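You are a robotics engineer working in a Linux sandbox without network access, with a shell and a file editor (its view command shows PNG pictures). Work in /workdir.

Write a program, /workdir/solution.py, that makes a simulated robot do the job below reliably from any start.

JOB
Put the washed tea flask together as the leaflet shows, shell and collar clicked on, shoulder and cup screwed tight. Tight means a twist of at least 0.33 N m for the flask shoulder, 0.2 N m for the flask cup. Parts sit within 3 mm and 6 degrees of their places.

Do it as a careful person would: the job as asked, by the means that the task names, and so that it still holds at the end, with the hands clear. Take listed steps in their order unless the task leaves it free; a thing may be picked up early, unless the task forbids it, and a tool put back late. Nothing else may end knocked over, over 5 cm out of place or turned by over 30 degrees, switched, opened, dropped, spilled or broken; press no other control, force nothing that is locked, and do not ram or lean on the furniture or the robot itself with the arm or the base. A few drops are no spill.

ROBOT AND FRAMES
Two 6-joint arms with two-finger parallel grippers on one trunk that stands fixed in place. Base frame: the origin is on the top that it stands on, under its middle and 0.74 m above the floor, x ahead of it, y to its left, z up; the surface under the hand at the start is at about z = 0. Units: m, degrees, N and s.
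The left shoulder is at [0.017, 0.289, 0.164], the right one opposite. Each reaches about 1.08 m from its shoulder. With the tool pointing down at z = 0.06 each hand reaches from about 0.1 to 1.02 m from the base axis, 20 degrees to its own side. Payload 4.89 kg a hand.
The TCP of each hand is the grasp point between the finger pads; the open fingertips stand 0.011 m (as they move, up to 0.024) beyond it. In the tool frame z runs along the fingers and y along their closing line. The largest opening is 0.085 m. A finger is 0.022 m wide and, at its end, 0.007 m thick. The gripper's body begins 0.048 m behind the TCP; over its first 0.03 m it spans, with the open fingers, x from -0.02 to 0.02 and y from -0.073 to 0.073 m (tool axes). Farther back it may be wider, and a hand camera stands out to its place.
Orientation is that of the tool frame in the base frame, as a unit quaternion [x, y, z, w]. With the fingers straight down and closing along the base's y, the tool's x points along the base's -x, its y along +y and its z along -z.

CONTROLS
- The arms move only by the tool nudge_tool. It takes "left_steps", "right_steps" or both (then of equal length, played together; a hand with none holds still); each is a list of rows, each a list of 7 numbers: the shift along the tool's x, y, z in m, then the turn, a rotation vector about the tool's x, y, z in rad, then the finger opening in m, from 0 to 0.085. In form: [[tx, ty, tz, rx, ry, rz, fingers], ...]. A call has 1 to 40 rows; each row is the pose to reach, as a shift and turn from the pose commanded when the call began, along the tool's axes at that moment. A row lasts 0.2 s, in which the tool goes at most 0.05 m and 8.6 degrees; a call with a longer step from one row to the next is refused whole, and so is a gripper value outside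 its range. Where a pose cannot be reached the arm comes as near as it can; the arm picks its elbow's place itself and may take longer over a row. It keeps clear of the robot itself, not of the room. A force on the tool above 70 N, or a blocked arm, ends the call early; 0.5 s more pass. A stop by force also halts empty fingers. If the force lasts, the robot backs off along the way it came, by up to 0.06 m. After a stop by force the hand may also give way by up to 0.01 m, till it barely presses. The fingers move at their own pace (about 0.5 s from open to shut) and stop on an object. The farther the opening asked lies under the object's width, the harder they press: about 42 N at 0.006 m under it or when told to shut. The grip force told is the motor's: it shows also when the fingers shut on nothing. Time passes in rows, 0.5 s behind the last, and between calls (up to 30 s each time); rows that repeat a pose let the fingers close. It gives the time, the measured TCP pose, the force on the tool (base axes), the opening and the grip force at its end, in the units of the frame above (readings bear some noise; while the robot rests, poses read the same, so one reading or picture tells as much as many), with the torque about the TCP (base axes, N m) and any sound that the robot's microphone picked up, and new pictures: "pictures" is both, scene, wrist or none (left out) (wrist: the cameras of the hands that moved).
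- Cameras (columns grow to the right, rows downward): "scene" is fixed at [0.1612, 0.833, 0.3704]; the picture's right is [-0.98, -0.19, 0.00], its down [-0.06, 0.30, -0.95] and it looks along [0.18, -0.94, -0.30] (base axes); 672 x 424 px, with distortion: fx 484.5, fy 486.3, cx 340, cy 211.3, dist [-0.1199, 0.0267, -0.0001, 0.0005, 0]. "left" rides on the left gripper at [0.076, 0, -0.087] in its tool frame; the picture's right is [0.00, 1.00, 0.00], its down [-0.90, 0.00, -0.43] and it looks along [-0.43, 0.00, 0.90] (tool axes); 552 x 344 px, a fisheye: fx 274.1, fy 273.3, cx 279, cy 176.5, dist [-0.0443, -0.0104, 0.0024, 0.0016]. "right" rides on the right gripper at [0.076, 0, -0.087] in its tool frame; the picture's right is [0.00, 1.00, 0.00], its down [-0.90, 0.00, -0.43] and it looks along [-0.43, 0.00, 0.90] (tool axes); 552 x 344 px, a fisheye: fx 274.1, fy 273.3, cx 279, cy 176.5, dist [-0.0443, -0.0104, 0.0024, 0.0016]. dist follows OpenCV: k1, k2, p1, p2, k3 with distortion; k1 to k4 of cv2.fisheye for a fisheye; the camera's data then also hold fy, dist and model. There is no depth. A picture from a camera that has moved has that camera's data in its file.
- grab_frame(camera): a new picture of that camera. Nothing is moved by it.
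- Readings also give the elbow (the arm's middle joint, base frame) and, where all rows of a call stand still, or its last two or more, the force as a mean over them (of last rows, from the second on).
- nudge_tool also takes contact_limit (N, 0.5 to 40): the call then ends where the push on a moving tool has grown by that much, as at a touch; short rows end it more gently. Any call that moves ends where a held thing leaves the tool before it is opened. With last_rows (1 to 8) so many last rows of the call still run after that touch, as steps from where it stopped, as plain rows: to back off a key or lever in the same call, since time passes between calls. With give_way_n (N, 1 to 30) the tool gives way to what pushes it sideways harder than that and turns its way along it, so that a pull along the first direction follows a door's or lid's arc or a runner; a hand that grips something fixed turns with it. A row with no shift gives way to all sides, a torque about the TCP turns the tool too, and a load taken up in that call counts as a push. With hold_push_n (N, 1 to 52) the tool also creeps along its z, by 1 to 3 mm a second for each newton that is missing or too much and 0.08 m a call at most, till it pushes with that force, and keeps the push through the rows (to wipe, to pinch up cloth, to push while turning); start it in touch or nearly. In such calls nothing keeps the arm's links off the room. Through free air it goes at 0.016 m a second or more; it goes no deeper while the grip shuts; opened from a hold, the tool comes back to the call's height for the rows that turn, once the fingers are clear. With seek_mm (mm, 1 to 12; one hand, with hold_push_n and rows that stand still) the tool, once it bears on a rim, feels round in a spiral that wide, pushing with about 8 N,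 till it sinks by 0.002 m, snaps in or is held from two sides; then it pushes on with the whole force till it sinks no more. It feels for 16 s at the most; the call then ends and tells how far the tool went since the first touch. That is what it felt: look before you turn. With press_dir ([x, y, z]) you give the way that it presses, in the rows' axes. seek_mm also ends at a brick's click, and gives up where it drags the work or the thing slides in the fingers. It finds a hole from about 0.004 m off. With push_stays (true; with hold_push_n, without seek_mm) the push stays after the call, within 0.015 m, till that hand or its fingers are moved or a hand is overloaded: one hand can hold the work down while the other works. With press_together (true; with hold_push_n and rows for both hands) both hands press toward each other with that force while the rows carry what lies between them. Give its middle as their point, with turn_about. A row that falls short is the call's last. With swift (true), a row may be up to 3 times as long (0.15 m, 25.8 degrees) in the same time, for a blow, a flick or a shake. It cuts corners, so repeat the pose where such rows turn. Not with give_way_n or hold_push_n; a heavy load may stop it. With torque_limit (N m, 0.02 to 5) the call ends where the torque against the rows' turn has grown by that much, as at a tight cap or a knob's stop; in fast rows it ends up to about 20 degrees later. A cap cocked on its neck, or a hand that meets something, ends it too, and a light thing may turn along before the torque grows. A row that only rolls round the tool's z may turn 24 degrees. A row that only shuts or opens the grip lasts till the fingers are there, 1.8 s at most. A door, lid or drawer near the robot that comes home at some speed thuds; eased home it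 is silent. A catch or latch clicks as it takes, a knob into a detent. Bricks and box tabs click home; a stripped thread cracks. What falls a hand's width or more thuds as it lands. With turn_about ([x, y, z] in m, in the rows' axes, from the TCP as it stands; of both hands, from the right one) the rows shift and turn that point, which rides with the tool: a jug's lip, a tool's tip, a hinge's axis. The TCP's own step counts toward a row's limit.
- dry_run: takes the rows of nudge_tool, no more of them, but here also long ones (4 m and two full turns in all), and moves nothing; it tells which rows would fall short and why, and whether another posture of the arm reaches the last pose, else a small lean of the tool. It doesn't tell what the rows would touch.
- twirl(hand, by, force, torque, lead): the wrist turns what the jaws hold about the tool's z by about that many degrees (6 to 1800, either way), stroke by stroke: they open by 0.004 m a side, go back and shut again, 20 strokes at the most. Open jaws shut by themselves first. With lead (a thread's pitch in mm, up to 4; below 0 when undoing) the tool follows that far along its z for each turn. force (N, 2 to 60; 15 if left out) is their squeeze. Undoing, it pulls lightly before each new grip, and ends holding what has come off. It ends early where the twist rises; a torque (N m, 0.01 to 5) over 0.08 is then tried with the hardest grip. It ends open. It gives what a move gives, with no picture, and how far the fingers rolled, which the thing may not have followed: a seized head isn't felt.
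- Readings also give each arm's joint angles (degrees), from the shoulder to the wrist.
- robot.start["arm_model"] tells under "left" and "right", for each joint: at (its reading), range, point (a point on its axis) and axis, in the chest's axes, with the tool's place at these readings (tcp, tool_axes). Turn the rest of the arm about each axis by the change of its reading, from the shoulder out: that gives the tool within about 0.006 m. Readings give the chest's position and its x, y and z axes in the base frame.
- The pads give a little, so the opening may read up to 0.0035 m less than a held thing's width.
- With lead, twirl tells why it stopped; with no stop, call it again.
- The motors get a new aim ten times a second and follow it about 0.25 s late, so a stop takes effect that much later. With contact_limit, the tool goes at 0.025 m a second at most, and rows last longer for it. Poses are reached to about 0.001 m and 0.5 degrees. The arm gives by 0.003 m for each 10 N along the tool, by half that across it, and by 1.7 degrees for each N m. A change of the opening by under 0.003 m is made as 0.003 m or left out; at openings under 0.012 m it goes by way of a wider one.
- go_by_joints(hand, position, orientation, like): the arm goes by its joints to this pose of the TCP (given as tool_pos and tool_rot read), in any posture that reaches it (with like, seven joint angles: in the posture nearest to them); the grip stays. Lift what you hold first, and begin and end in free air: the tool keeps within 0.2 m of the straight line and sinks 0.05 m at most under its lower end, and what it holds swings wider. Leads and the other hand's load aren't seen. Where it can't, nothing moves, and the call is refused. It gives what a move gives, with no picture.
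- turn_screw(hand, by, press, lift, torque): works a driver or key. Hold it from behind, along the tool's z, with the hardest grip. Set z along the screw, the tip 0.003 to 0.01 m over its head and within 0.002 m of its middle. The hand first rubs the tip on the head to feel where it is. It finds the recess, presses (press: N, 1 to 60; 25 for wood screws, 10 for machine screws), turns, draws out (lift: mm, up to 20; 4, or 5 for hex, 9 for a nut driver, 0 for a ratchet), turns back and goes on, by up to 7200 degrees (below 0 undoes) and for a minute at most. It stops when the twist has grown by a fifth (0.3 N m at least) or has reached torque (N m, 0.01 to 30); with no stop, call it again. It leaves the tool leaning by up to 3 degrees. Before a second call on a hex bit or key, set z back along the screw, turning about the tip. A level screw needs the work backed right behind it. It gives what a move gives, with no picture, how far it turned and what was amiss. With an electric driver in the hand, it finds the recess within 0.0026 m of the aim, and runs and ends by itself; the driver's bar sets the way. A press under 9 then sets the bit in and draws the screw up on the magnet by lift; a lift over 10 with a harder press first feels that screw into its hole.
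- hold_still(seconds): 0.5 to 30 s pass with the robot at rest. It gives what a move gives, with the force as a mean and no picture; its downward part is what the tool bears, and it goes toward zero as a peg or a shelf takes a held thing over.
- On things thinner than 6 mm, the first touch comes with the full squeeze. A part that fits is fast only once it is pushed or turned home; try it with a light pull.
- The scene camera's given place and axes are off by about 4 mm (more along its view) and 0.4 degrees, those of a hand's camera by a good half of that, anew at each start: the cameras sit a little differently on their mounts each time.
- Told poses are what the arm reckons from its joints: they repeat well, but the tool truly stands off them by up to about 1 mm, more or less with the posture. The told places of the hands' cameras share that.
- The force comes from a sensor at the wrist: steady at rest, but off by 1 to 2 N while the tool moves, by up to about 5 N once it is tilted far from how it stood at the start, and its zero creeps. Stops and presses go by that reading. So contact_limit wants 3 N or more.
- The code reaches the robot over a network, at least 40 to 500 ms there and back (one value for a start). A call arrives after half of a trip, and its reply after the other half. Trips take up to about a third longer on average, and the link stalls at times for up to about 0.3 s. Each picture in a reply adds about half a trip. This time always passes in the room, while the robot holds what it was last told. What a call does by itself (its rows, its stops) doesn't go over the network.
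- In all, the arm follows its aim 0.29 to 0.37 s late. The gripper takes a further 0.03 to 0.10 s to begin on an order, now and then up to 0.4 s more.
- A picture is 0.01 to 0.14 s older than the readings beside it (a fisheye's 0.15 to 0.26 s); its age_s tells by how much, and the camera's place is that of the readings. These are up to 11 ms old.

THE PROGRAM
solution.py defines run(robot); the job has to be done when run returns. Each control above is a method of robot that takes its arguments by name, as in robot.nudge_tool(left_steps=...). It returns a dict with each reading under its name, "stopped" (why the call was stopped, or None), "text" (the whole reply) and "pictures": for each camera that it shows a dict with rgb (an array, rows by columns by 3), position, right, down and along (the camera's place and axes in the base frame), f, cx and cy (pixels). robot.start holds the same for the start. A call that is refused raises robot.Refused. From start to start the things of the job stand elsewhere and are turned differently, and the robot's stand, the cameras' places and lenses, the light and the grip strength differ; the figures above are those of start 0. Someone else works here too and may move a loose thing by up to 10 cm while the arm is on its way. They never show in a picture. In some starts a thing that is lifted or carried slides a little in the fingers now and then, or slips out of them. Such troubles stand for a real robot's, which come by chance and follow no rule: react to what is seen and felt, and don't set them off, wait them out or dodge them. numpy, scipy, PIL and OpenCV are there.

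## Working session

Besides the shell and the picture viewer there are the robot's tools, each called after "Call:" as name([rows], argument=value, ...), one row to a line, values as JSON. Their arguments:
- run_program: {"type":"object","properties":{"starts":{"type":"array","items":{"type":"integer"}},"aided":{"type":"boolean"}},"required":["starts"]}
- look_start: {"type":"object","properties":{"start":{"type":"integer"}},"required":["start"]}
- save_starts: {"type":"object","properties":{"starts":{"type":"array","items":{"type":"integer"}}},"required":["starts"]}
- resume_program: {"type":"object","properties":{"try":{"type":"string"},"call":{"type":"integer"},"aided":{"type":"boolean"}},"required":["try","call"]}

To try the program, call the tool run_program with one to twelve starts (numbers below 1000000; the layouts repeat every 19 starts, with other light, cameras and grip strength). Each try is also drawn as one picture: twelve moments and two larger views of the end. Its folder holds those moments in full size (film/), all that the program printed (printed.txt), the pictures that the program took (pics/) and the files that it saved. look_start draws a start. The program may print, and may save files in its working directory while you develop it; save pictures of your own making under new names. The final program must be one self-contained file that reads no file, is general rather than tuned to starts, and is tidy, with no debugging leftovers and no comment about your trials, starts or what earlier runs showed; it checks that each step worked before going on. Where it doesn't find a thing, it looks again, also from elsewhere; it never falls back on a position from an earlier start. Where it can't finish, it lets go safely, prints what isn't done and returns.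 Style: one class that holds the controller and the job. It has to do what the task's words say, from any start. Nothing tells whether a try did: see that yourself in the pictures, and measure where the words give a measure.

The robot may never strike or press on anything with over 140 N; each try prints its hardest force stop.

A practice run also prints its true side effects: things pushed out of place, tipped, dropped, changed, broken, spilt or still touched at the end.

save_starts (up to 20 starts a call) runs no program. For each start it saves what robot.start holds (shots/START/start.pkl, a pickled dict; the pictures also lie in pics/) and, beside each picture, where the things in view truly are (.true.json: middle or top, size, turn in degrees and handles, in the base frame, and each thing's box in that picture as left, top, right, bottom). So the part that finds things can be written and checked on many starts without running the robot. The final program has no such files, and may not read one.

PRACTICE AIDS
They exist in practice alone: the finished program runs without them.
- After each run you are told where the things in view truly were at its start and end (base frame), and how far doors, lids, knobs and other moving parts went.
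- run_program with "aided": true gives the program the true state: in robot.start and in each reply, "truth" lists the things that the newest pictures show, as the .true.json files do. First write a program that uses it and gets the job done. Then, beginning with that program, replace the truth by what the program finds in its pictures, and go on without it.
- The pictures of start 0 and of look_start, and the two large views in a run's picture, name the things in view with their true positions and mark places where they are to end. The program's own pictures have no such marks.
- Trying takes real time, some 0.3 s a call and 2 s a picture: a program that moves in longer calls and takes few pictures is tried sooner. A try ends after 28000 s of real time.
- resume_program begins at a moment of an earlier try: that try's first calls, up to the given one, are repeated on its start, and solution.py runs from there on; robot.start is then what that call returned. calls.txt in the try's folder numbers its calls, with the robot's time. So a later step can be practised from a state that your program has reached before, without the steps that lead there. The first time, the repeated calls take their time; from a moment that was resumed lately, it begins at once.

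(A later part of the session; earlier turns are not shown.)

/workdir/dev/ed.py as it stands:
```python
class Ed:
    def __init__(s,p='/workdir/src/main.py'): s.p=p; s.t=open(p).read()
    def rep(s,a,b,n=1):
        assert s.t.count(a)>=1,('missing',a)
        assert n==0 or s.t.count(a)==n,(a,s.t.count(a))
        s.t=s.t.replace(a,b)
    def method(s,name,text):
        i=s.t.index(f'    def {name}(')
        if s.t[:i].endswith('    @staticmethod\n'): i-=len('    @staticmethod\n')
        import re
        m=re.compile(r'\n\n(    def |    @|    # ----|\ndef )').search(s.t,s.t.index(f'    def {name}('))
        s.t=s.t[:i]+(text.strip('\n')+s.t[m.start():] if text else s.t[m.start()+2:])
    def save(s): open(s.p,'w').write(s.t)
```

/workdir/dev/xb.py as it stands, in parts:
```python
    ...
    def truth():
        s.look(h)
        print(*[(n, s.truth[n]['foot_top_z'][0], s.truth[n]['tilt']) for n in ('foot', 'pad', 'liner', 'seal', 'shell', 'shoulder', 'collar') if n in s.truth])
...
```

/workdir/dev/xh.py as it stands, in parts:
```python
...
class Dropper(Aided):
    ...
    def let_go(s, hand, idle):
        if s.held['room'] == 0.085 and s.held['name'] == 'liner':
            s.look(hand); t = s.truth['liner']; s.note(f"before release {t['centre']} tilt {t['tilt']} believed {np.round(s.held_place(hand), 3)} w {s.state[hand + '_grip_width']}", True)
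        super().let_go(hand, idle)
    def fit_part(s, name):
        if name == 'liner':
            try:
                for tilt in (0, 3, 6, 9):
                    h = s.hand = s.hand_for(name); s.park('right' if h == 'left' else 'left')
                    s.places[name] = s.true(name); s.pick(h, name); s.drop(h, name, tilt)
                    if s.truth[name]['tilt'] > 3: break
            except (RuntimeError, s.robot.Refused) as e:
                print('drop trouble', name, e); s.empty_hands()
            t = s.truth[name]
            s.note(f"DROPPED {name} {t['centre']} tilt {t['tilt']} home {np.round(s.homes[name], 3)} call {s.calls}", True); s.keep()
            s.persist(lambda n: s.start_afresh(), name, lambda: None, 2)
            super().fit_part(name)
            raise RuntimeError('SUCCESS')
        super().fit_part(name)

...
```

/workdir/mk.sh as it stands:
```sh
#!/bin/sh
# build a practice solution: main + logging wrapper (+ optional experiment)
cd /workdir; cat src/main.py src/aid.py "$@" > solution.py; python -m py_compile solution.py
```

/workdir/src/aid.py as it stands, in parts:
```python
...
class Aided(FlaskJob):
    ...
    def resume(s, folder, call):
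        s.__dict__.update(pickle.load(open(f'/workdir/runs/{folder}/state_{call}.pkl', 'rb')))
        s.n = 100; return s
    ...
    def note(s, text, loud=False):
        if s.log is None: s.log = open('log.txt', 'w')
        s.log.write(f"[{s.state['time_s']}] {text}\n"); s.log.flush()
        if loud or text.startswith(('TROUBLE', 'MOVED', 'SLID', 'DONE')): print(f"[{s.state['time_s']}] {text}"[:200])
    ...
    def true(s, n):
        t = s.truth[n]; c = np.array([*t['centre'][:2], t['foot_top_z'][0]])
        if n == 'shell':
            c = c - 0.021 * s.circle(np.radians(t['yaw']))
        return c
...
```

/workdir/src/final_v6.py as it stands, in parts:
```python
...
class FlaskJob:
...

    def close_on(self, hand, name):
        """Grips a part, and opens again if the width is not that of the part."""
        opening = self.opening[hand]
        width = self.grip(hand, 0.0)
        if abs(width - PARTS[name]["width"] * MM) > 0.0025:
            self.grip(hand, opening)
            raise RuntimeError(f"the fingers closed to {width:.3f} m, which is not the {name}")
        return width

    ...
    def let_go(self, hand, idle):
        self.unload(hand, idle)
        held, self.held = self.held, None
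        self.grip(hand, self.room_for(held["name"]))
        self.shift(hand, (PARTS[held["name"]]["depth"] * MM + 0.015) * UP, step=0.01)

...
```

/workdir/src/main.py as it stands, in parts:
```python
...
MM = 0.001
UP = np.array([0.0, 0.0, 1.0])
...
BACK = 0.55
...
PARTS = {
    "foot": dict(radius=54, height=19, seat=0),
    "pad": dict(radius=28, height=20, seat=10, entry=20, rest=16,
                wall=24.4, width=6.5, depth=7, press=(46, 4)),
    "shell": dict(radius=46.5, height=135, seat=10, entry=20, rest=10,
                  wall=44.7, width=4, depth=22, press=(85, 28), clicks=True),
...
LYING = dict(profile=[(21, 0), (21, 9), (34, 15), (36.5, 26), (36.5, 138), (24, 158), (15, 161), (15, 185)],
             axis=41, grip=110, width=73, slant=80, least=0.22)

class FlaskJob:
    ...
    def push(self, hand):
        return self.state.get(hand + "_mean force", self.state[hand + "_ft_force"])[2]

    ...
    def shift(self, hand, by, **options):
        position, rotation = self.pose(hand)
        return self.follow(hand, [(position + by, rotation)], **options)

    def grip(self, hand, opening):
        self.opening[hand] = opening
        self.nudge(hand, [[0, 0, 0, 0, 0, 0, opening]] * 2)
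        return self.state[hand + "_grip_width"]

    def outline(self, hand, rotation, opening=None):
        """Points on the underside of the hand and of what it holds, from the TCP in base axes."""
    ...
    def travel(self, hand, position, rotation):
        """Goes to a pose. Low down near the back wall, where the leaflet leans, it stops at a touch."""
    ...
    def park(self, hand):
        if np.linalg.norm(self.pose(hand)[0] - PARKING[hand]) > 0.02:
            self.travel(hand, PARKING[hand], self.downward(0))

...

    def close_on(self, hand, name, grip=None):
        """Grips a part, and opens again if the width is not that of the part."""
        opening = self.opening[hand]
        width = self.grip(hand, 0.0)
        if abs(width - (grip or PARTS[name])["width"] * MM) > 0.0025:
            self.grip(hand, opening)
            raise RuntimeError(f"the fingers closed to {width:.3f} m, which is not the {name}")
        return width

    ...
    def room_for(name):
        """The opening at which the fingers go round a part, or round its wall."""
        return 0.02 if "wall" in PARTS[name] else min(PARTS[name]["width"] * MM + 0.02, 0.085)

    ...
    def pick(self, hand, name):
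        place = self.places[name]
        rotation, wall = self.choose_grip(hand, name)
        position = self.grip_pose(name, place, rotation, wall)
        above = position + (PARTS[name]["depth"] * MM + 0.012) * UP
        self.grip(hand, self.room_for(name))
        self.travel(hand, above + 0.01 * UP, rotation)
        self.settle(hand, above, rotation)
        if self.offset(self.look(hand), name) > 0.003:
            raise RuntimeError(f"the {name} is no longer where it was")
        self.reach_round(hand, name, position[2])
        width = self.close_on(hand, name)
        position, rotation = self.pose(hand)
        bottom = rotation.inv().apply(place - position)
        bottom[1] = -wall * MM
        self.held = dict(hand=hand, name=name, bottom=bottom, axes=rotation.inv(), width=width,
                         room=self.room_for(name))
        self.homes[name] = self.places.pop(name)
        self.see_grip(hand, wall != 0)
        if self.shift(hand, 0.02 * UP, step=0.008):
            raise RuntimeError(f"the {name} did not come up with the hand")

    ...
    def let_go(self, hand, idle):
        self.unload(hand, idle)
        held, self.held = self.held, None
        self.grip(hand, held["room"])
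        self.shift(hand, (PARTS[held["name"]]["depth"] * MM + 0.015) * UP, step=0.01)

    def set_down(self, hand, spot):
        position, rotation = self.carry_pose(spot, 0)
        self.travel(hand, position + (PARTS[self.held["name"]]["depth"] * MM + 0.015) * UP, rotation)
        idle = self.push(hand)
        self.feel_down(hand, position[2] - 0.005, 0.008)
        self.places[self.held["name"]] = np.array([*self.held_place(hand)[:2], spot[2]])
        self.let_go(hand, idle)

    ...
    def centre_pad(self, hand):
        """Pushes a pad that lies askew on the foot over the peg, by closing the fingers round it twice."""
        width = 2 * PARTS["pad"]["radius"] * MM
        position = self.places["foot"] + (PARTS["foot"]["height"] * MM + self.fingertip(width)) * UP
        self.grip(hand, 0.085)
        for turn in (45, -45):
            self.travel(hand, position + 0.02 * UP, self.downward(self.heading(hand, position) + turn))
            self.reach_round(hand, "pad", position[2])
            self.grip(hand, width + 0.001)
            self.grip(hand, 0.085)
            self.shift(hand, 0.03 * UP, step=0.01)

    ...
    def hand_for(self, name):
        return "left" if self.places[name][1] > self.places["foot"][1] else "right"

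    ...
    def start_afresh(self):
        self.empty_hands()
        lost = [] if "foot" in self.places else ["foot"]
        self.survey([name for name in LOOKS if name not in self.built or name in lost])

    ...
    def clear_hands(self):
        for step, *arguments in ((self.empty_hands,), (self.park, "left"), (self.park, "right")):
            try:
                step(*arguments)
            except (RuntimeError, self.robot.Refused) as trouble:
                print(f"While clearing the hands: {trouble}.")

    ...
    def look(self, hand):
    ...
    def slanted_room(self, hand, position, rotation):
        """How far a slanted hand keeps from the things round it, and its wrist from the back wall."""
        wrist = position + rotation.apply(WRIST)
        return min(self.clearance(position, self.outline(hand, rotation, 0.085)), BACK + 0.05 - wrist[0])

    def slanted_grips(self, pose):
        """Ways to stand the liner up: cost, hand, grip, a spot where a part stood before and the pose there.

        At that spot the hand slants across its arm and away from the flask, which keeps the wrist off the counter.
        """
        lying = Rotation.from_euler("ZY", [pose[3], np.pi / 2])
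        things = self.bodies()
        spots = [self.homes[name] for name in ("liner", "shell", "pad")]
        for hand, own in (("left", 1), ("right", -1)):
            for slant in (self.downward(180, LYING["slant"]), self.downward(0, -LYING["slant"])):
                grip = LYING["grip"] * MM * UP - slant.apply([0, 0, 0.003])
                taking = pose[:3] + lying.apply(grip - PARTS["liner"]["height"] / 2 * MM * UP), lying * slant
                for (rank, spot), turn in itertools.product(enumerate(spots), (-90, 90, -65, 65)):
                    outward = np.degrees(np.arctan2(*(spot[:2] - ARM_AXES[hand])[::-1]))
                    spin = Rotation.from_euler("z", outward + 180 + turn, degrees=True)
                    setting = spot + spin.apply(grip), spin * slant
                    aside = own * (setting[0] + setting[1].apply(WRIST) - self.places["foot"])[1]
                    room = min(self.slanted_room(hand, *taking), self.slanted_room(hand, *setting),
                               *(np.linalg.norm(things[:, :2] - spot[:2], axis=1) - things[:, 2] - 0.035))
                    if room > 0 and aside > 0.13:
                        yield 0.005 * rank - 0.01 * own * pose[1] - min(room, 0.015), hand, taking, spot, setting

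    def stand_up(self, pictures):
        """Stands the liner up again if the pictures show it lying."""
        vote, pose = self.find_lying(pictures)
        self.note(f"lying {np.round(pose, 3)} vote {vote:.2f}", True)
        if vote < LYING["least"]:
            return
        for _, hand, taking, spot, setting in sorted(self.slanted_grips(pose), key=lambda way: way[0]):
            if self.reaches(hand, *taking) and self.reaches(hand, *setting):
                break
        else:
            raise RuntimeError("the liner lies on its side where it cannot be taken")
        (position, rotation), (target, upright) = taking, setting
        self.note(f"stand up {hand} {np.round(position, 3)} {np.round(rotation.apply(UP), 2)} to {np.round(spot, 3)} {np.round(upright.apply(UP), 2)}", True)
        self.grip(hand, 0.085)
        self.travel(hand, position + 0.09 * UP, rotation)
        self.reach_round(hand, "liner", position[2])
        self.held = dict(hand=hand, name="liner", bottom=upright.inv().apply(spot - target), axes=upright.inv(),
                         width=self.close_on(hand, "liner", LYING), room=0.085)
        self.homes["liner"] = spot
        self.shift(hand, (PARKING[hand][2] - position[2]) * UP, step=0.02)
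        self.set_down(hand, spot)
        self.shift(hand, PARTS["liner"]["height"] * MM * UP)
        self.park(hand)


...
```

Call:
run_program(starts=[220,223,225,226,227,228,229,230,231,232], aided=true)

```text
start 220: the program ran to its end; ended at 504 s after 258 calls; force stops 0; side effects: none; picture: runs/085_start220/film.png
truly, at the start (base frame, m): flask foot middle [0.297, -0.034, 0.01], turned -86.0 degrees; liner pad middle [0.261, 0.085, 0.014], turned 38.0 degrees; flask liner middle [0.47, -0.018, 0.093], turned -167.0 degrees; neck seal middle [0.26, 0.27, 0.01], turned 104.0 degrees; tea strainer middle [0.331, 0.278, 0.035], turned -12.0 degrees; flask cork middle [0.436, 0.22, 0.02], turned 138.0 degrees; flask shell middle [0.428, -0.163, 0.072], turned 98.0 degrees; flask shoulder middle [0.239, -0.206, 0.039], turned -86.0 degrees; pouring collar middle [0.232, -0.322, 0.012], turned -86.0 degrees; flask cup middle [0.357, -0.367, 0.039], turned -77.0 degrees; tea flask leaflet middle [0.644, -0.05, 0.133], turned -90.0 degrees; grey draining tray middle [0.33, -0.285, 0.006], turned -86.0 degrees; grey draining tray middle [0.338, 0.207, 0.007], turned -88.0 degrees
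truly, at the end (base frame, m): flask foot middle [0.297, -0.033, 0.01], turned -86.0 degrees; flask liner middle [0.53, -0.162, 0.036], turned -180.0 degrees; neck seal middle [0.26, 0.27, 0.01], turned 104.0 degrees; tea strainer middle [0.331, 0.278, 0.035], turned -12.0 degrees; flask cork middle [0.436, 0.22, 0.02], turned 138.0 degrees; flask shell middle [0.276, -0.035, 0.078], turned -175.0 degrees; flask shoulder middle [0.239, -0.206, 0.039], turned -86.0 degrees; pouring collar middle [0.232, -0.322, 0.012], turned -86.0 degrees; flask cup middle [0.357, -0.367, 0.039], turned -77.0 degrees; grey draining tray middle [0.33, -0.285, 0.006], turned -86.0 degrees; grey draining tray middle [0.338, 0.207, 0.007], turned -88.0 degrees
[225.8] SLID shell 12.8
[282.7] DROPPED liner [0.53, -0.162, 0.036] tilt 90 home [ 0.47  -0.018  0.   ] call 162
[284.2] TRUTH liner [0.53, -0.162, 0.036] tilt 90
[354.2] lying [ 0.529 -0.163  0.041  4.709] vote 0.45
[354.2] stand up right [ 0.529 -0.181  0.044] [ 0.    0.17 -0.98] to [ 0.43  -0.185  0.004] [-0.53  0.83 -0.17]
[389.6] TROUBLE the fingers met something above the liner
Trying again because the fingers met something above the liner.
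[390.8] TRUTH liner [0.53, -0.162, 0.036] tilt 90
[463.0] lying [ 0.528 -0.163  0.041  4.712] vote 0.44
[463.0] stand up right [ 0.528 -0.181  0.044] [ 0.    0.17 -0.98] to [ 0.43  -0.185  0.004] [-0.53  0.83 -0.17]
[498.3] TROUBLE the fingers met something above the liner
Stopped because the fingers met something above the liner. Not fitted: liner, seal, shoulder, collar, strainer, cork, cup.

start 223: the program crashed; ended at 309 s after 160 calls; force stops 0; side effects: none; picture: runs/085_start223/film.png
truly, at the start (base frame, m): flask foot middle [0.345, 0.063, 0.01], turned -64.0 degrees; liner pad middle [0.296, 0.223, 0.014], turned 47.0 degrees; flask liner middle [0.481, 0.196, 0.097], turned 163.0 degrees; neck seal middle [0.386, 0.331, 0.01], turned 66.0 degrees; tea strainer middle [0.439, 0.416, 0.035], turned -172.0 degrees; flask cork middle [0.302, 0.453, 0.02], turned -85.0 degrees; flask shell middle [0.406, -0.138, 0.072], turned 110.0 degrees; flask shoulder middle [0.27, -0.115, 0.039], turned -95.0 degrees; pouring collar middle [0.246, -0.228, 0.012], turned -95.0 degrees; flask cup middle [0.436, -0.293, 0.039], turned -95.0 degrees; tea flask leaflet middle [0.684, 0.068, 0.133], turned -91.0 degrees; grey draining tray middle [0.4, 0.315, 0.007], turned -90.0 degrees; grey draining tray middle [0.348, -0.207, 0.006], turned -95.0 degrees
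truly, at the end (base frame, m): flask foot middle [0.345, 0.063, 0.01], turned -64.0 degrees; liner pad middle [0.345, 0.063, 0.02], turned 42.0 degrees; flask liner middle [0.481, 0.196, 0.097], turned 169.0 degrees; neck seal middle [0.386, 0.331, 0.01], turned 66.0 degrees; tea strainer middle [0.439, 0.416, 0.035], turned -172.0 degrees; flask cork middle [0.302, 0.453, 0.02], turned -85.0 degrees; flask shell middle [0.324, 0.062, 0.078], turned -177.0 degrees; flask shoulder middle [0.27, -0.115, 0.039], turned -95.0 degrees; pouring collar middle [0.246, -0.228, 0.012], turned -95.0 degrees; flask cup middle [0.436, -0.293, 0.039], turned -95.0 degrees; tea flask leaflet middle [0.684, 0.068, 0.133], turned -91.0 degrees; grey draining tray middle [0.4, 0.315, 0.007], turned -90.0 degrees; grey draining tray middle [0.348, -0.207, 0.006], turned -95.0 degrees
Traceback (most recent call last):
  File "solution.py", line 1273, in run
    s.run()
    ~~~~~^^
  File "solution.py", line 648, in run
    self.fit_part(to_do[0])
    ~~~~~~~~~~~~~^^^^^^^^^^
  File "solution.py", line 1258, in fit_part
    h = s.hand = s.hand_for(name); s.park('right' if h == 'left' else 'left')
                 ~~~~~~~~~~^^^^^^
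  File "solution.py", line 583, in hand_for
    return "left" if self.places[name][1] > self.places["foot"][1] else "right"
                     ~~~~~~~~~~~^^^^^^
KeyError: 'liner'

start 225: the program ran to its end; ended at 669 s after 373 calls; force stops 0; side effects: none; picture: runs/085_start225/film.png
truly, at the start (base frame, m): flask foot middle [0.361, 0.03, 0.01], turned -93.0 degrees; liner pad middle [0.272, 0.174, 0.014], turned -90.0 degrees; flask liner middle [0.489, 0.008, 0.093], turned 167.0 degrees; neck seal middle [0.306, 0.396, 0.01], turned 20.0 degrees; tea strainer middle [0.312, 0.254, 0.035], turned -136.0 degrees; flask cork middle [0.497, 0.254, 0.02], turned -8.0 degrees; flask shell middle [0.415, -0.181, 0.072], turned 142.0 degrees; flask shoulder middle [0.265, -0.145, 0.039], turned -96.0 degrees; pouring collar middle [0.238, -0.258, 0.012], turned -96.0 degrees; flask cup middle [0.408, -0.358, 0.039], turned -175.0 degrees; tea flask leaflet middle [0.686, 0.046, 0.133], turned -89.0 degrees; grey draining tray middle [0.4, 0.265, 0.007], turned -90.0 degrees; grey draining tray middle [0.341, -0.238, 0.006], turned -96.0 degrees
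truly, at the end (base frame, m): flask foot middle [0.361, 0.03, 0.01], turned -93.0 degrees; flask liner middle [0.362, 0.03, 0.112], turned 22.0 degrees; neck seal middle [0.306, 0.396, 0.01], turned 20.0 degrees; tea strainer middle [0.311, 0.254, 0.035], turned -136.0 degrees; flask cork middle [0.496, 0.254, 0.02], turned -8.0 degrees; flask shell middle [0.34, 0.03, 0.078], turned -179.0 degrees; flask shoulder middle [0.265, -0.145, 0.039], turned -96.0 degrees; pouring collar middle [0.238, -0.258, 0.012], turned -96.0 degrees; flask cup middle [0.408, -0.358, 0.039], turned -175.0 degrees; grey draining tray middle [0.399, 0.265, 0.007], turned -90.0 degrees; grey draining tray middle [0.341, -0.238, 0.006], turned -96.0 degrees
[200.9] MOVED shell [0.415, -0.181, 0.072] -> [0.355, -0.211, 0.072] tilt 0 (pick_shell)
[200.9] TROUBLE the shell is no longer where it was
Trying again because the shell is no longer where it was.
[202.2] TRUTH shell [0.355, -0.211, 0.072] tilt 0
[389.3] DROPPED liner [0.491, 0.163, 0.043] tilt 94 home [0.489 0.008 0.   ] call 226
[390.6] TRUTH liner [0.491, 0.163, 0.043] tilt 94
[457.8] lying [0.491 0.163 0.041 1.023] vote 0.42
[457.8] stand up right [0.501 0.179 0.044] [-0.09 -0.15 -0.98] to [ 0.372 -0.224  0.004] [-0.52  0.83 -0.17]
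[507.2] MOVED liner [0.491, 0.163, 0.043] -> [0.371, -0.226, 0.098] tilt 4 (let_go_liner)
[507.2] before release [0.371, -0.226, 0.098] tilt 4 believed [ 0.37  -0.225  0.005] w 0.0732
[521.5] MOVED liner [0.371, -0.226, 0.098] -> [0.375, -0.232, 0.097] tilt 0 (survey_strainer)
Stopped because SUCCESS. Not fitted: liner, seal, shoulder, collar, strainer, cork, cup.

start 226: the program crashed; ended at 287 s after 163 calls; force stops 0; side effects: none; picture: runs/085_start226/film.png
truly, at the start (base frame, m): flask foot middle [0.389, -0.094, 0.01], turned -93.0 degrees; liner pad middle [0.343, 0.072, 0.014], turned 89.0 degrees; flask liner middle [0.505, 0.044, 0.097], turned -58.0 degrees; neck seal middle [0.375, 0.296, 0.01], turned 174.0 degrees; tea strainer middle [0.44, 0.261, 0.035], turned -111.0 degrees; flask cork middle [0.489, 0.173, 0.02], turned 178.0 degrees; flask shell middle [0.458, -0.257, 0.072], turned -136.0 degrees; flask shoulder middle [0.298, -0.246, 0.039], turned -92.0 degrees; pouring collar middle [0.278, -0.36, 0.012], turned -92.0 degrees; flask cup middle [0.425, -0.416, 0.039], turned 44.0 degrees; grey draining tray middle [0.4, 0.165, 0.007], turned -90.0 degrees; tea flask leaflet middle [0.685, -0.139, 0.133], turned -90.0 degrees; grey draining tray middle [0.379, -0.334, 0.006], turned -92.0 degrees
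truly, at the end (base frame, m): flask foot middle [0.389, -0.094, 0.01], turned -93.0 degrees; liner pad middle [0.389, -0.094, 0.02], turned 95.0 degrees; flask liner middle [0.508, 0.042, 0.097], turned -60.0 degrees; neck seal middle [0.375, 0.296, 0.01], turned 174.0 degrees; tea strainer middle [0.44, 0.261, 0.035], turned -111.0 degrees; flask cork middle [0.489, 0.173, 0.02], turned 178.0 degrees; flask shell middle [0.368, -0.095, 0.078], turned -179.0 degrees; flask shoulder middle [0.298, -0.246, 0.039], turned -92.0 degrees; pouring collar middle [0.278, -0.36, 0.012], turned -92.0 degrees; flask cup middle [0.425, -0.416, 0.039], turned 44.0 degrees; grey draining tray middle [0.379, -0.334, 0.006], turned -92.0 degrees; tea flask leaflet middle [0.685, -0.139, 0.133], turned -90.0 degrees; grey draining tray middle [0.4, 0.165, 0.007], turned -90.0 degrees
Traceback (most recent call last):
  File "solution.py", line 1273, in run
    s.run()
    ~~~~~^^
  File "solution.py", line 648, in run
    self.fit_part(to_do[0])
    ~~~~~~~~~~~~~^^^^^^^^^^
  File "solution.py", line 1258, in fit_part
    h = s.hand = s.hand_for(name); s.park('right' if h == 'left' else 'left')
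                 ~~~~~~~~~~^^^^^^
  File "solution.py", line 583, in hand_for
    return "left" if self.places[name][1] > self.places["foot"][1] else "right"
                     ~~~~~~~~~~~^^^^^^
KeyError: 'liner'

start 227: the program ran to its end; ended at 433 s after 239 calls; force stops 0; side effects: none; picture: runs/085_start227/film.png
truly, at the start (base frame, m): flask foot middle [0.344, -0.08, 0.01], turned -84.0 degrees; liner pad middle [0.309, 0.064, 0.014], turned -87.0 degrees; flask liner middle [0.484, -0.081, 0.093], turned 29.0 degrees; neck seal middle [0.29, 0.285, 0.01], turned -88.0 degrees; tea strainer middle [0.435, 0.316, 0.035], turned -141.0 degrees; flask cork middle [0.346, 0.223, 0.02], turned 154.0 degrees; flask shell middle [0.424, -0.272, 0.072], turned 84.0 degrees; flask shoulder middle [0.261, -0.279, 0.039], turned -82.0 degrees; pouring collar middle [0.261, -0.395, 0.012], turned -82.0 degrees; flask cup middle [0.378, -0.452, 0.039], turned -42.0 degrees; tea flask leaflet middle [0.691, -0.088, 0.133], turned -92.0 degrees; grey draining tray middle [0.393, 0.169, 0.007], turned -87.0 degrees; grey draining tray middle [0.356, -0.352, 0.006], turned -82.0 degrees
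truly, at the end (base frame, m): flask foot middle [0.344, -0.079, 0.01], turned -84.0 degrees; flask liner middle [0.392, -0.148, 0.041], turned 113.0 degrees; neck seal middle [0.29, 0.285, 0.01], turned -88.0 degrees; tea strainer middle [0.435, 0.316, 0.035], turned -141.0 degrees; flask cork middle [0.346, 0.223, 0.02], turned 154.0 degrees; flask shell middle [0.323, -0.079, 0.078], turned -180.0 degrees; flask shoulder middle [0.261, -0.279, 0.039], turned -82.0 degrees; pouring collar middle [0.261, -0.395, 0.012], turned -82.0 degrees; flask cup middle [0.378, -0.452, 0.039], turned -42.0 degrees; grey draining tray middle [0.356, -0.352, 0.006], turned -82.0 degrees; grey draining tray middle [0.393, 0.169, 0.007], turned -87.0 degrees; purple towel middle [0.345, 0.588, 0.015], its own corners [[0.396, 0.549, 0.001], [0.368, 0.641, 0.001], [0.264, 0.679, 0.002], [0.306, 0.432, 0.012]], 44% lying open
[275.2] DROPPED liner [0.392, -0.148, 0.041] tilt 86 home [ 0.484 -0.081  0.   ] call 158
[276.6] TRUTH liner [0.392, -0.148, 0.041] tilt 86
[345.8] lying [ 0.392 -0.15   0.041  3.877] vote 0.34
[345.8] TROUBLE the liner lies on its side where it cannot be taken
Trying again because the liner lies on its side where it cannot be taken.
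[367.9] TRUTH liner [0.392, -0.148, 0.041] tilt 86
[433.2] lying [ 0.392 -0.149  0.041  3.871] vote 0.32
[433.2] TROUBLE the liner lies on its side where it cannot be taken
Stopped because the liner lies on its side where it cannot be taken. Not fitted: liner, seal, shoulder, collar, strainer, cork, cup.

start 228: the program ran to its end; ended at 662 s after 306 calls; force stops 0; side effects: none; picture: runs/085_start228/film.png
truly, at the start (base frame, m): flask foot middle [0.287, -0.057, 0.01], turned -96.0 degrees; liner pad middle [0.26, 0.115, 0.014], turned -90.0 degrees; flask liner middle [0.457, -0.023, 0.093], turned 5.0 degrees; neck seal middle [0.341, 0.32, 0.01], turned 156.0 degrees; tea strainer middle [0.337, 0.239, 0.035], turned -88.0 degrees; flask cork middle [0.387, 0.253, 0.02], turned -75.0 degrees; flask shell middle [0.397, -0.238, 0.072], turned -81.0 degrees; flask shoulder middle [0.209, -0.228, 0.039], turned -87.0 degrees; pouring collar middle [0.201, -0.344, 0.012], turned -87.0 degrees; flask cup middle [0.329, -0.405, 0.039], turned -13.0 degrees; tea flask leaflet middle [0.64, -0.016, 0.133], turned -92.0 degrees; grey draining tray middle [0.35, 0.215, 0.007], turned -90.0 degrees; grey draining tray middle [0.299, -0.308, 0.006], turned -87.0 degrees
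truly, at the end (base frame, m): flask foot middle [0.287, -0.057, 0.01], turned -97.0 degrees; flask liner middle [0.287, -0.057, 0.112], turned -51.0 degrees; neck seal middle [0.341, 0.32, 0.01], turned 156.0 degrees; tea strainer middle [0.337, 0.239, 0.035], turned -88.0 degrees; flask cork middle [0.387, 0.253, 0.02], turned -75.0 degrees; flask shell middle [0.266, -0.057, 0.078], turned 179.0 degrees; flask shoulder middle [0.209, -0.228, 0.039], turned -87.0 degrees; pouring collar middle [0.201, -0.344, 0.012], turned -87.0 degrees; flask cup middle [0.329, -0.405, 0.039], turned -13.0 degrees; grey draining tray middle [0.299, -0.308, 0.006], turned -87.0 degrees; grey draining tray middle [0.35, 0.215, 0.007], turned -90.0 degrees
[329.0] DROPPED liner [0.504, -0.173, 0.037] tilt 90 home [ 0.457 -0.023  0.   ] call 160
[331.2] TRUTH liner [0.504, -0.173, 0.037] tilt 90
[412.7] lying [ 0.505 -0.173  0.041  4.776] vote 0.50
[412.7] stand up right [ 0.506 -0.191  0.044] [-0.01  0.17 -0.98] to [ 0.394 -0.217  0.004] [-0.51  0.84 -0.17]
[469.8] MOVED liner [0.504, -0.173, 0.037] -> [0.392, -0.212, 0.097] tilt 1 (let_go_liner)
[469.8] before release [0.392, -0.212, 0.097] tilt 1 believed [ 0.394 -0.216  0.004] w 0.0728
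Stopped because SUCCESS. Not fitted: liner, seal, shoulder, collar, strainer, cork, cup.

start 229: the program crashed; ended at 276 s after 159 calls; force stops 0; side effects: none; picture: runs/085_start229/film.png
truly, at the start (base frame, m): flask foot middle [0.288, -0.08, 0.01], turned 175.0 degrees; liner pad middle [0.25, 0.067, 0.014], turned -88.0 degrees; flask liner middle [0.365, 0.051, 0.097], turned 125.0 degrees; neck seal middle [0.418, 0.287, 0.01], turned 88.0 degrees; tea strainer middle [0.311, 0.169, 0.035], turned 60.0 degrees; flask cork middle [0.311, 0.23, 0.02], turned 79.0 degrees; flask shell middle [0.398, -0.286, 0.072], turned -33.0 degrees; flask shoulder middle [0.236, -0.264, 0.039], turned -87.0 degrees; pouring collar middle [0.227, -0.38, 0.012], turned -87.0 degrees; flask cup middle [0.334, -0.434, 0.039], turned -67.0 degrees; tea flask leaflet middle [0.63, -0.151, 0.133], turned -90.0 degrees; grey draining tray middle [0.325, -0.345, 0.006], turned -87.0 degrees; grey draining tray middle [0.337, 0.17, 0.007], turned -88.0 degrees
truly, at the end (base frame, m): flask foot middle [0.289, -0.08, 0.01], turned 175.0 degrees; liner pad middle [0.289, -0.081, 0.02], turned -100.0 degrees; flask liner middle [0.367, 0.049, 0.097], turned 131.0 degrees; neck seal middle [0.418, 0.287, 0.01], turned 88.0 degrees; tea strainer middle [0.311, 0.169, 0.035], turned 60.0 degrees; flask cork middle [0.311, 0.23, 0.02], turned 79.0 degrees; flask shell middle [0.267, -0.081, 0.078], turned -179.0 degrees; flask shoulder middle [0.236, -0.264, 0.039], turned -87.0 degrees; pouring collar middle [0.227, -0.38, 0.012], turned -87.0 degrees; flask cup middle [0.334, -0.434, 0.039], turned -67.0 degrees; grey draining tray middle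 [0.325, -0.345, 0.006], turned -87.0 degrees; grey draining tray middle [0.337, 0.17, 0.007], turned -88.0 degrees; tea flask leaflet middle [0.63, -0.151, 0.133], turned -90.0 degrees
[222.5] SLID shell 6.0
Traceback (most recent call last):
  File "solution.py", line 1273, in run
    s.run()
    ~~~~~^^
  File "solution.py", line 648, in run
    self.fit_part(to_do[0])
    ~~~~~~~~~~~~~^^^^^^^^^^
  File "solution.py", line 1258, in fit_part
    h = s.hand = s.hand_for(name); s.park('right' if h == 'left' else 'left')
                 ~~~~~~~~~~^^^^^^
  File "solution.py", line 583, in hand_for
    return "left" if self.places[name][1] > self.places["foot"][1] else "right"
                     ~~~~~~~~~~~^^^^^^
KeyError: 'liner'

start 230: the program ran to its end; ended at 546 s after 258 calls; force stops 0; side effects: none; picture: runs/085_start230/film.png
truly, at the start (base frame, m): flask foot middle [0.35, 0.068, 0.01], turned -95.0 degrees; liner pad middle [0.371, 0.197, 0.014], turned 92.0 degrees; flask liner middle [0.495, 0.21, 0.097], turned 96.0 degrees; neck seal middle [0.489, 0.326, 0.01], turned 78.0 degrees; tea strainer middle [0.301, 0.421, 0.035], turned -77.0 degrees; flask cork middle [0.378, 0.372, 0.02], turned 7.0 degrees; flask shell middle [0.43, -0.122, 0.072], turned -1.0 degrees; flask shoulder middle [0.293, -0.09, 0.039], turned -91.0 degrees; pouring collar middle [0.277, -0.205, 0.012], turned -91.0 degrees; flask cup middle [0.424, -0.304, 0.039], turned -169.0 degrees; tea flask leaflet middle [0.691, 0.063, 0.133], turned -88.0 degrees; grey draining tray middle [0.4, 0.315, 0.007], turned -90.0 degrees; grey draining tray middle [0.377, -0.176, 0.006], turned -91.0 degrees
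truly, at the end (base frame, m): flask foot middle [0.351, 0.068, 0.01], turned -95.0 degrees; flask liner middle [0.585, 0.2, 0.074], turned 89.0 degrees; neck seal middle [0.489, 0.326, 0.01], turned 78.0 degrees; tea strainer middle [0.301, 0.421, 0.035], turned -77.0 degrees; flask cork middle [0.378, 0.372, 0.02], turned 7.0 degrees; flask shell middle [0.33, 0.068, 0.078], turned 180.0 degrees; flask shoulder middle [0.293, -0.09, 0.039], turned -91.0 degrees; pouring collar middle [0.277, -0.205, 0.012], turned -91.0 degrees; flask cup middle [0.424, -0.304, 0.039], turned -169.0 degrees; grey draining tray middle [0.4, 0.315, 0.007], turned -90.0 degrees; grey draining tray middle [0.377, -0.176, 0.006], turned -91.0 degrees
[276.2] DROPPED liner [0.584, 0.198, 0.075] tilt 55 home [0.495 0.21  0.004] call 163
[277.6] TRUTH liner [0.584, 0.198, 0.075] tilt 55
[344.6] lying [0.577 0.203 0.041 3.142] vote 0.34
[344.6] stand up right [0.559 0.203 0.044] [ 0.17  0.   -0.98] to [ 0.409 -0.122  0.004] [-0.64  0.75 -0.17]
[404.1] TROUBLE the fingers met something above the liner
Trying again because the fingers met something above the liner.
[405.2] TRUTH liner [0.584, 0.198, 0.074] tilt 56
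[476.1] lying [0.576 0.203 0.041 3.128] vote 0.31
[476.1] stand up right [0.558 0.203 0.044] [ 0.17 -0.   -0.98] to [ 0.409 -0.122  0.004] [-0.64  0.75 -0.17]
[540.1] TROUBLE the fingers met something above the liner
Stopped because the fingers met something above the liner. Not fitted: liner, seal, shoulder, collar, strainer, cork, cup.

start 231: the program crashed; ended at 290 s after 159 calls; force stops 0; side effects: none; picture: runs/085_start231/film.png
truly, at the start (base frame, m): flask foot middle [0.251, -0.074, 0.01], turned -86.0 degrees; liner pad middle [0.192, 0.072, 0.014], turned 10.0 degrees; flask liner middle [0.315, 0.13, 0.097], turned 48.0 degrees; neck seal middle [0.19, 0.288, 0.01], turned 132.0 degrees; tea strainer middle [0.264, 0.29, 0.035], turned 53.0 degrees; flask cork middle [0.191, 0.216, 0.02], turned -164.0 degrees; flask shell middle [0.394, -0.225, 0.072], turned -158.0 degrees; flask shoulder middle [0.215, -0.24, 0.039], turned -90.0 degrees; pouring collar middle [0.2, -0.355, 0.012], turned -90.0 degrees; flask cup middle [0.324, -0.431, 0.039], turned 175.0 degrees; tea flask leaflet middle [0.594, -0.058, 0.133], turned -91.0 degrees; grey draining tray middle [0.3, -0.325, 0.006], turned -90.0 degrees; grey draining tray middle [0.3, 0.165, 0.007], turned -90.0 degrees
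truly, at the end (base frame, m): flask foot middle [0.251, -0.074, 0.01], turned -86.0 degrees; flask liner middle [0.311, 0.135, 0.097], turned 44.0 degrees; neck seal middle [0.19, 0.288, 0.01], turned 132.0 degrees; tea strainer middle [0.264, 0.29, 0.035], turned 53.0 degrees; flask cork middle [0.191, 0.216, 0.02], turned -164.0 degrees; flask shell middle [0.23, -0.073, 0.078], turned 177.0 degrees; flask shoulder middle [0.215, -0.24, 0.039], turned -90.0 degrees; pouring collar middle [0.2, -0.355, 0.012], turned -90.0 degrees; flask cup middle [0.324, -0.431, 0.039], turned 175.0 degrees; grey draining tray middle [0.3, 0.165, 0.007], turned -90.0 degrees; grey draining tray middle [0.3, -0.325, 0.006], turned -90.0 degrees; tea flask leaflet middle [0.594, -0.058, 0.133], turned -91.0 degrees
Traceback (most recent call last):
  File "solution.py", line 1273, in run
    s.run()
    ~~~~~^^
  File "solution.py", line 648, in run
    self.fit_part(to_do[0])
    ~~~~~~~~~~~~~^^^^^^^^^^
  File "solution.py", line 1258, in fit_part
    h = s.hand = s.hand_for(name); s.park('right' if h == 'left' else 'left')
                 ~~~~~~~~~~^^^^^^
  File "solution.py", line 583, in hand_for
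    return "left" if self.places[name][1] > self.places["foot"][1] else "right"
                     ~~~~~~~~~~~^^^^^^
KeyError: 'liner'

start 232: the program crashed; ended at 333 s after 160 calls; force stops 0; side effects: none; picture: runs/085_start232/film.png
truly, at the start (base frame, m): flask foot middle [0.355, 0.022, 0.01], turned -94.0 degrees; liner pad middle [0.31, 0.165, 0.014], turned -90.0 degrees; flask liner middle [0.517, 0.025, 0.093], turned -62.0 degrees; neck seal middle [0.504, 0.261, 0.01], turned 159.0 degrees; tea strainer middle [0.369, 0.247, 0.035], turned -14.0 degrees; flask cork middle [0.387, 0.31, 0.02], turned -115.0 degrees; flask shell middle [0.468, -0.145, 0.072], turned 173.0 degrees; flask shoulder middle [0.306, -0.145, 0.039], turned -87.0 degrees; pouring collar middle [0.297, -0.261, 0.012], turned -87.0 degrees; flask cup middle [0.371, -0.349, 0.039], turned 132.0 degrees; grey draining tray middle [0.4, 0.265, 0.007], turned -90.0 degrees; tea flask leaflet middle [0.69, -0.005, 0.133], turned -89.0 degrees; grey draining tray middle [0.395, -0.226, 0.006], turned -87.0 degrees
truly, at the end (base frame, m): flask foot middle [0.356, 0.023, 0.01], turned -94.0 degrees; liner pad middle [0.356, 0.023, 0.02], turned -91.0 degrees; flask liner middle [0.519, 0.023, 0.093], turned -66.0 degrees; neck seal middle [0.504, 0.261, 0.01], turned 159.0 degrees; tea strainer middle [0.369, 0.247, 0.035], turned -14.0 degrees; flask cork middle [0.387, 0.31, 0.02], turned -115.0 degrees; flask shell middle [0.335, 0.023, 0.078], turned 179.0 degrees; flask shoulder middle [0.306, -0.145, 0.039], turned -87.0 degrees; pouring collar middle [0.297, -0.261, 0.012], turned -87.0 degrees; flask cup middle [0.371, -0.349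, 0.039], turned 132.0 degrees; tea flask leaflet middle [0.69, -0.005, 0.133], turned -89.0 degrees; grey draining tray middle [0.395, -0.226, 0.006], turned -87.0 degrees
Traceback (most recent call last):
  File "solution.py", line 1273, in run
    s.run()
    ~~~~~^^
  File "solution.py", line 648, in run
    self.fit_part(to_do[0])
    ~~~~~~~~~~~~~^^^^^^^^^^
  File "solution.py", line 1258, in fit_part
    h = s.hand = s.hand_for(name); s.park('right' if h == 'left' else 'left')
                 ~~~~~~~~~~^^^^^^
  File "solution.py", line 583, in hand_for
    return "left" if self.places[name][1] > self.places["foot"][1] else "right"
                     ~~~~~~~~~~~^^^^^^
KeyError: 'liner'
```

```bash
cd /workdir && python - <<'EOF'
import sys; sys.path.insert(0,'dev')
from ed import Ed
e=Ed()
e.rep('axis=41, grip=110, width=73, slant=80, least=0.22)','axis=41, grip=175, slant=75, least=0.22)')
e.rep('''    def close_on(self, hand, name, grip=None):''','''    def close_on(self, hand, name):''')
e.rep('''(grip or PARTS[name])["width"] * MM) > 0.0025''','''PARTS[name]["width"] * MM) > 0.0025''')
e.rep('self.outline(hand, rotation, 0.085)), BACK','self.outline(hand, rotation, self.room_for("liner"))), BACK')
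e.rep('''        self.grip(hand, 0.085)
        self.travel(hand, position + 0.09 * UP, rotation)''','''        self.grip(hand, self.room_for("liner"))
        self.travel(hand, position + 0.07 * UP, rotation)''')
e.rep('''width=self.close_on(hand, "liner", LYING), room=0.085)''','''width=self.close_on(hand, "liner"))''')
e.rep('''width=width,
                         room=self.room_for(name))''','''width=width)''')
e.rep('''self.grip(hand, held["room"])''','''self.grip(hand, self.room_for(held["name"]))''')
e.rep('''        self.shift(hand, PARTS["liner"]["height"] * MM * UP)
''','''        self.shift(hand, 0.1 * UP)
''')
e.rep('slant.apply([0, 0, 0.003])','slant.apply([0, 0, 0.004])')
e.save()
EOF
python - <<'EOF'
s=open('/workdir/dev/xh.py').read()
s=s.replace("if s.held['room'] == 0.085 and s.held['name'] == 'liner':","if 'gripped' not in s.held:")
s=s.replace("h = s.hand = s.hand_for(name); s.park('right' if h == 'left' else 'left')\n                    s.places[name] = s.true(name); s.pick","s.places[name] = s.true(name); h = s.hand = s.hand_for(name); s.park('right' if h == 'left' else 'left')\n                    s.pick")
s=s.replace("for tilt in (0, 3, 6, 9):","for tilt in (0, 6, 10, 14):")
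s=s.replace("    def fit_part(s, name):","""    def set_down(s, hand, spot):
        s.look(hand); t = s.truth['liner']; s.note(f"lifted {t['centre']} tilt {t['tilt']} F {s.push(hand)} T {s.state[hand + '_torque']} gf {s.state[hand + '_grip_force']}", True)
        super().set_down(hand, spot)
    def fit_part(s, name):""")
open('/workdir/dev/xh.py','w').write(s)
EOF
cat > dev/xi.py <<'EOF'

def run(robot):
    s = Dropper(robot).resume(*CASE); s.state = robot.start; s.calls = 0
    s.opening[s.hand] = robot.start[s.hand + '_grip_width']
    try:
        s.start_afresh()
        print('now', s.truth['liner']['centre'], s.truth['liner']['tilt'])
    except (RuntimeError, robot.Refused) as e:
        print('trouble', e)
    s.clear_hands()
EOF
echo "CASE = ('085_start220', 162)" > dev/case.py; ./mk.sh dev/xh.py dev/case.py dev/xi.py
```

```text
(no output)
```

Call:
resume_program(try="085_start220", call=162, aided=true)

```text
start 220: the program ran to its end; ended at 482 s after 96 calls; force stops 0; side effects: none; picture: runs/086_start220/film.png
truly, at the start (base frame, m): flask foot middle [0.297, -0.034, 0.01], turned -86.0 degrees; liner pad middle [0.261, 0.085, 0.014], turned 38.0 degrees; flask liner middle [0.47, -0.018, 0.093], turned -167.0 degrees; neck seal middle [0.26, 0.27, 0.01], turned 104.0 degrees; tea strainer middle [0.331, 0.278, 0.035], turned -12.0 degrees; flask cork middle [0.436, 0.22, 0.02], turned 138.0 degrees; flask shell middle [0.428, -0.163, 0.072], turned 98.0 degrees; flask shoulder middle [0.239, -0.206, 0.039], turned -86.0 degrees; pouring collar middle [0.232, -0.322, 0.012], turned -86.0 degrees; flask cup middle [0.357, -0.367, 0.039], turned -77.0 degrees; tea flask leaflet middle [0.644, -0.05, 0.133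], turned -90.0 degrees; grey draining tray middle [0.33, -0.285, 0.006], turned -86.0 degrees; grey draining tray middle [0.338, 0.207, 0.007], turned -88.0 degrees
truly, at the end (base frame, m): flask foot middle [0.297, -0.033, 0.01], turned -86.0 degrees; flask liner middle [0.428, -0.179, 0.097], turned 44.0 degrees; neck seal middle [0.26, 0.27, 0.01], turned 104.0 degrees; tea strainer middle [0.331, 0.278, 0.035], turned -12.0 degrees; flask cork middle [0.436, 0.22, 0.02], turned 138.0 degrees; flask shell middle [0.276, -0.035, 0.078], turned -175.0 degrees; flask shoulder middle [0.239, -0.206, 0.039], turned -86.0 degrees; pouring collar middle [0.232, -0.322, 0.012], turned -86.0 degrees; flask cup middle [0.357, -0.367, 0.039], turned -77.0 degrees; grey draining tray middle [0.33, -0.285, 0.006], turned -86.0 degrees; grey draining tray middle [0.338, 0.207, 0.007], turned -88.0 degrees
[284.2] TRUTH liner [0.53, -0.162, 0.036] tilt 90
[355.3] lying [ 0.529 -0.163  0.041  4.711] vote 0.44
[355.3] stand up right [ 0.529 -0.246  0.045] [ 0.    0.26 -0.97] to [ 0.43  -0.185  0.004] [-0.52  0.82 -0.26]
[392.5] lifted [0.529, -0.161, 0.35] tilt 90 F -1.83 T [-0.4, 0.04, -0.02] gf 35.9
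[405.5] MOVED liner [0.529, -0.161, 0.35] -> [0.428, -0.179, 0.097] tilt 0 (let_go_liner)
[405.5] before release [0.428, -0.179, 0.097] tilt 0 believed [ 0.43  -0.184  0.004] w 0.0312
now [0.428, -0.179, 0.097] 0
```

```bash
cd /workdir && ./mk.sh dev/xh.py
```

```text
(no output)
```

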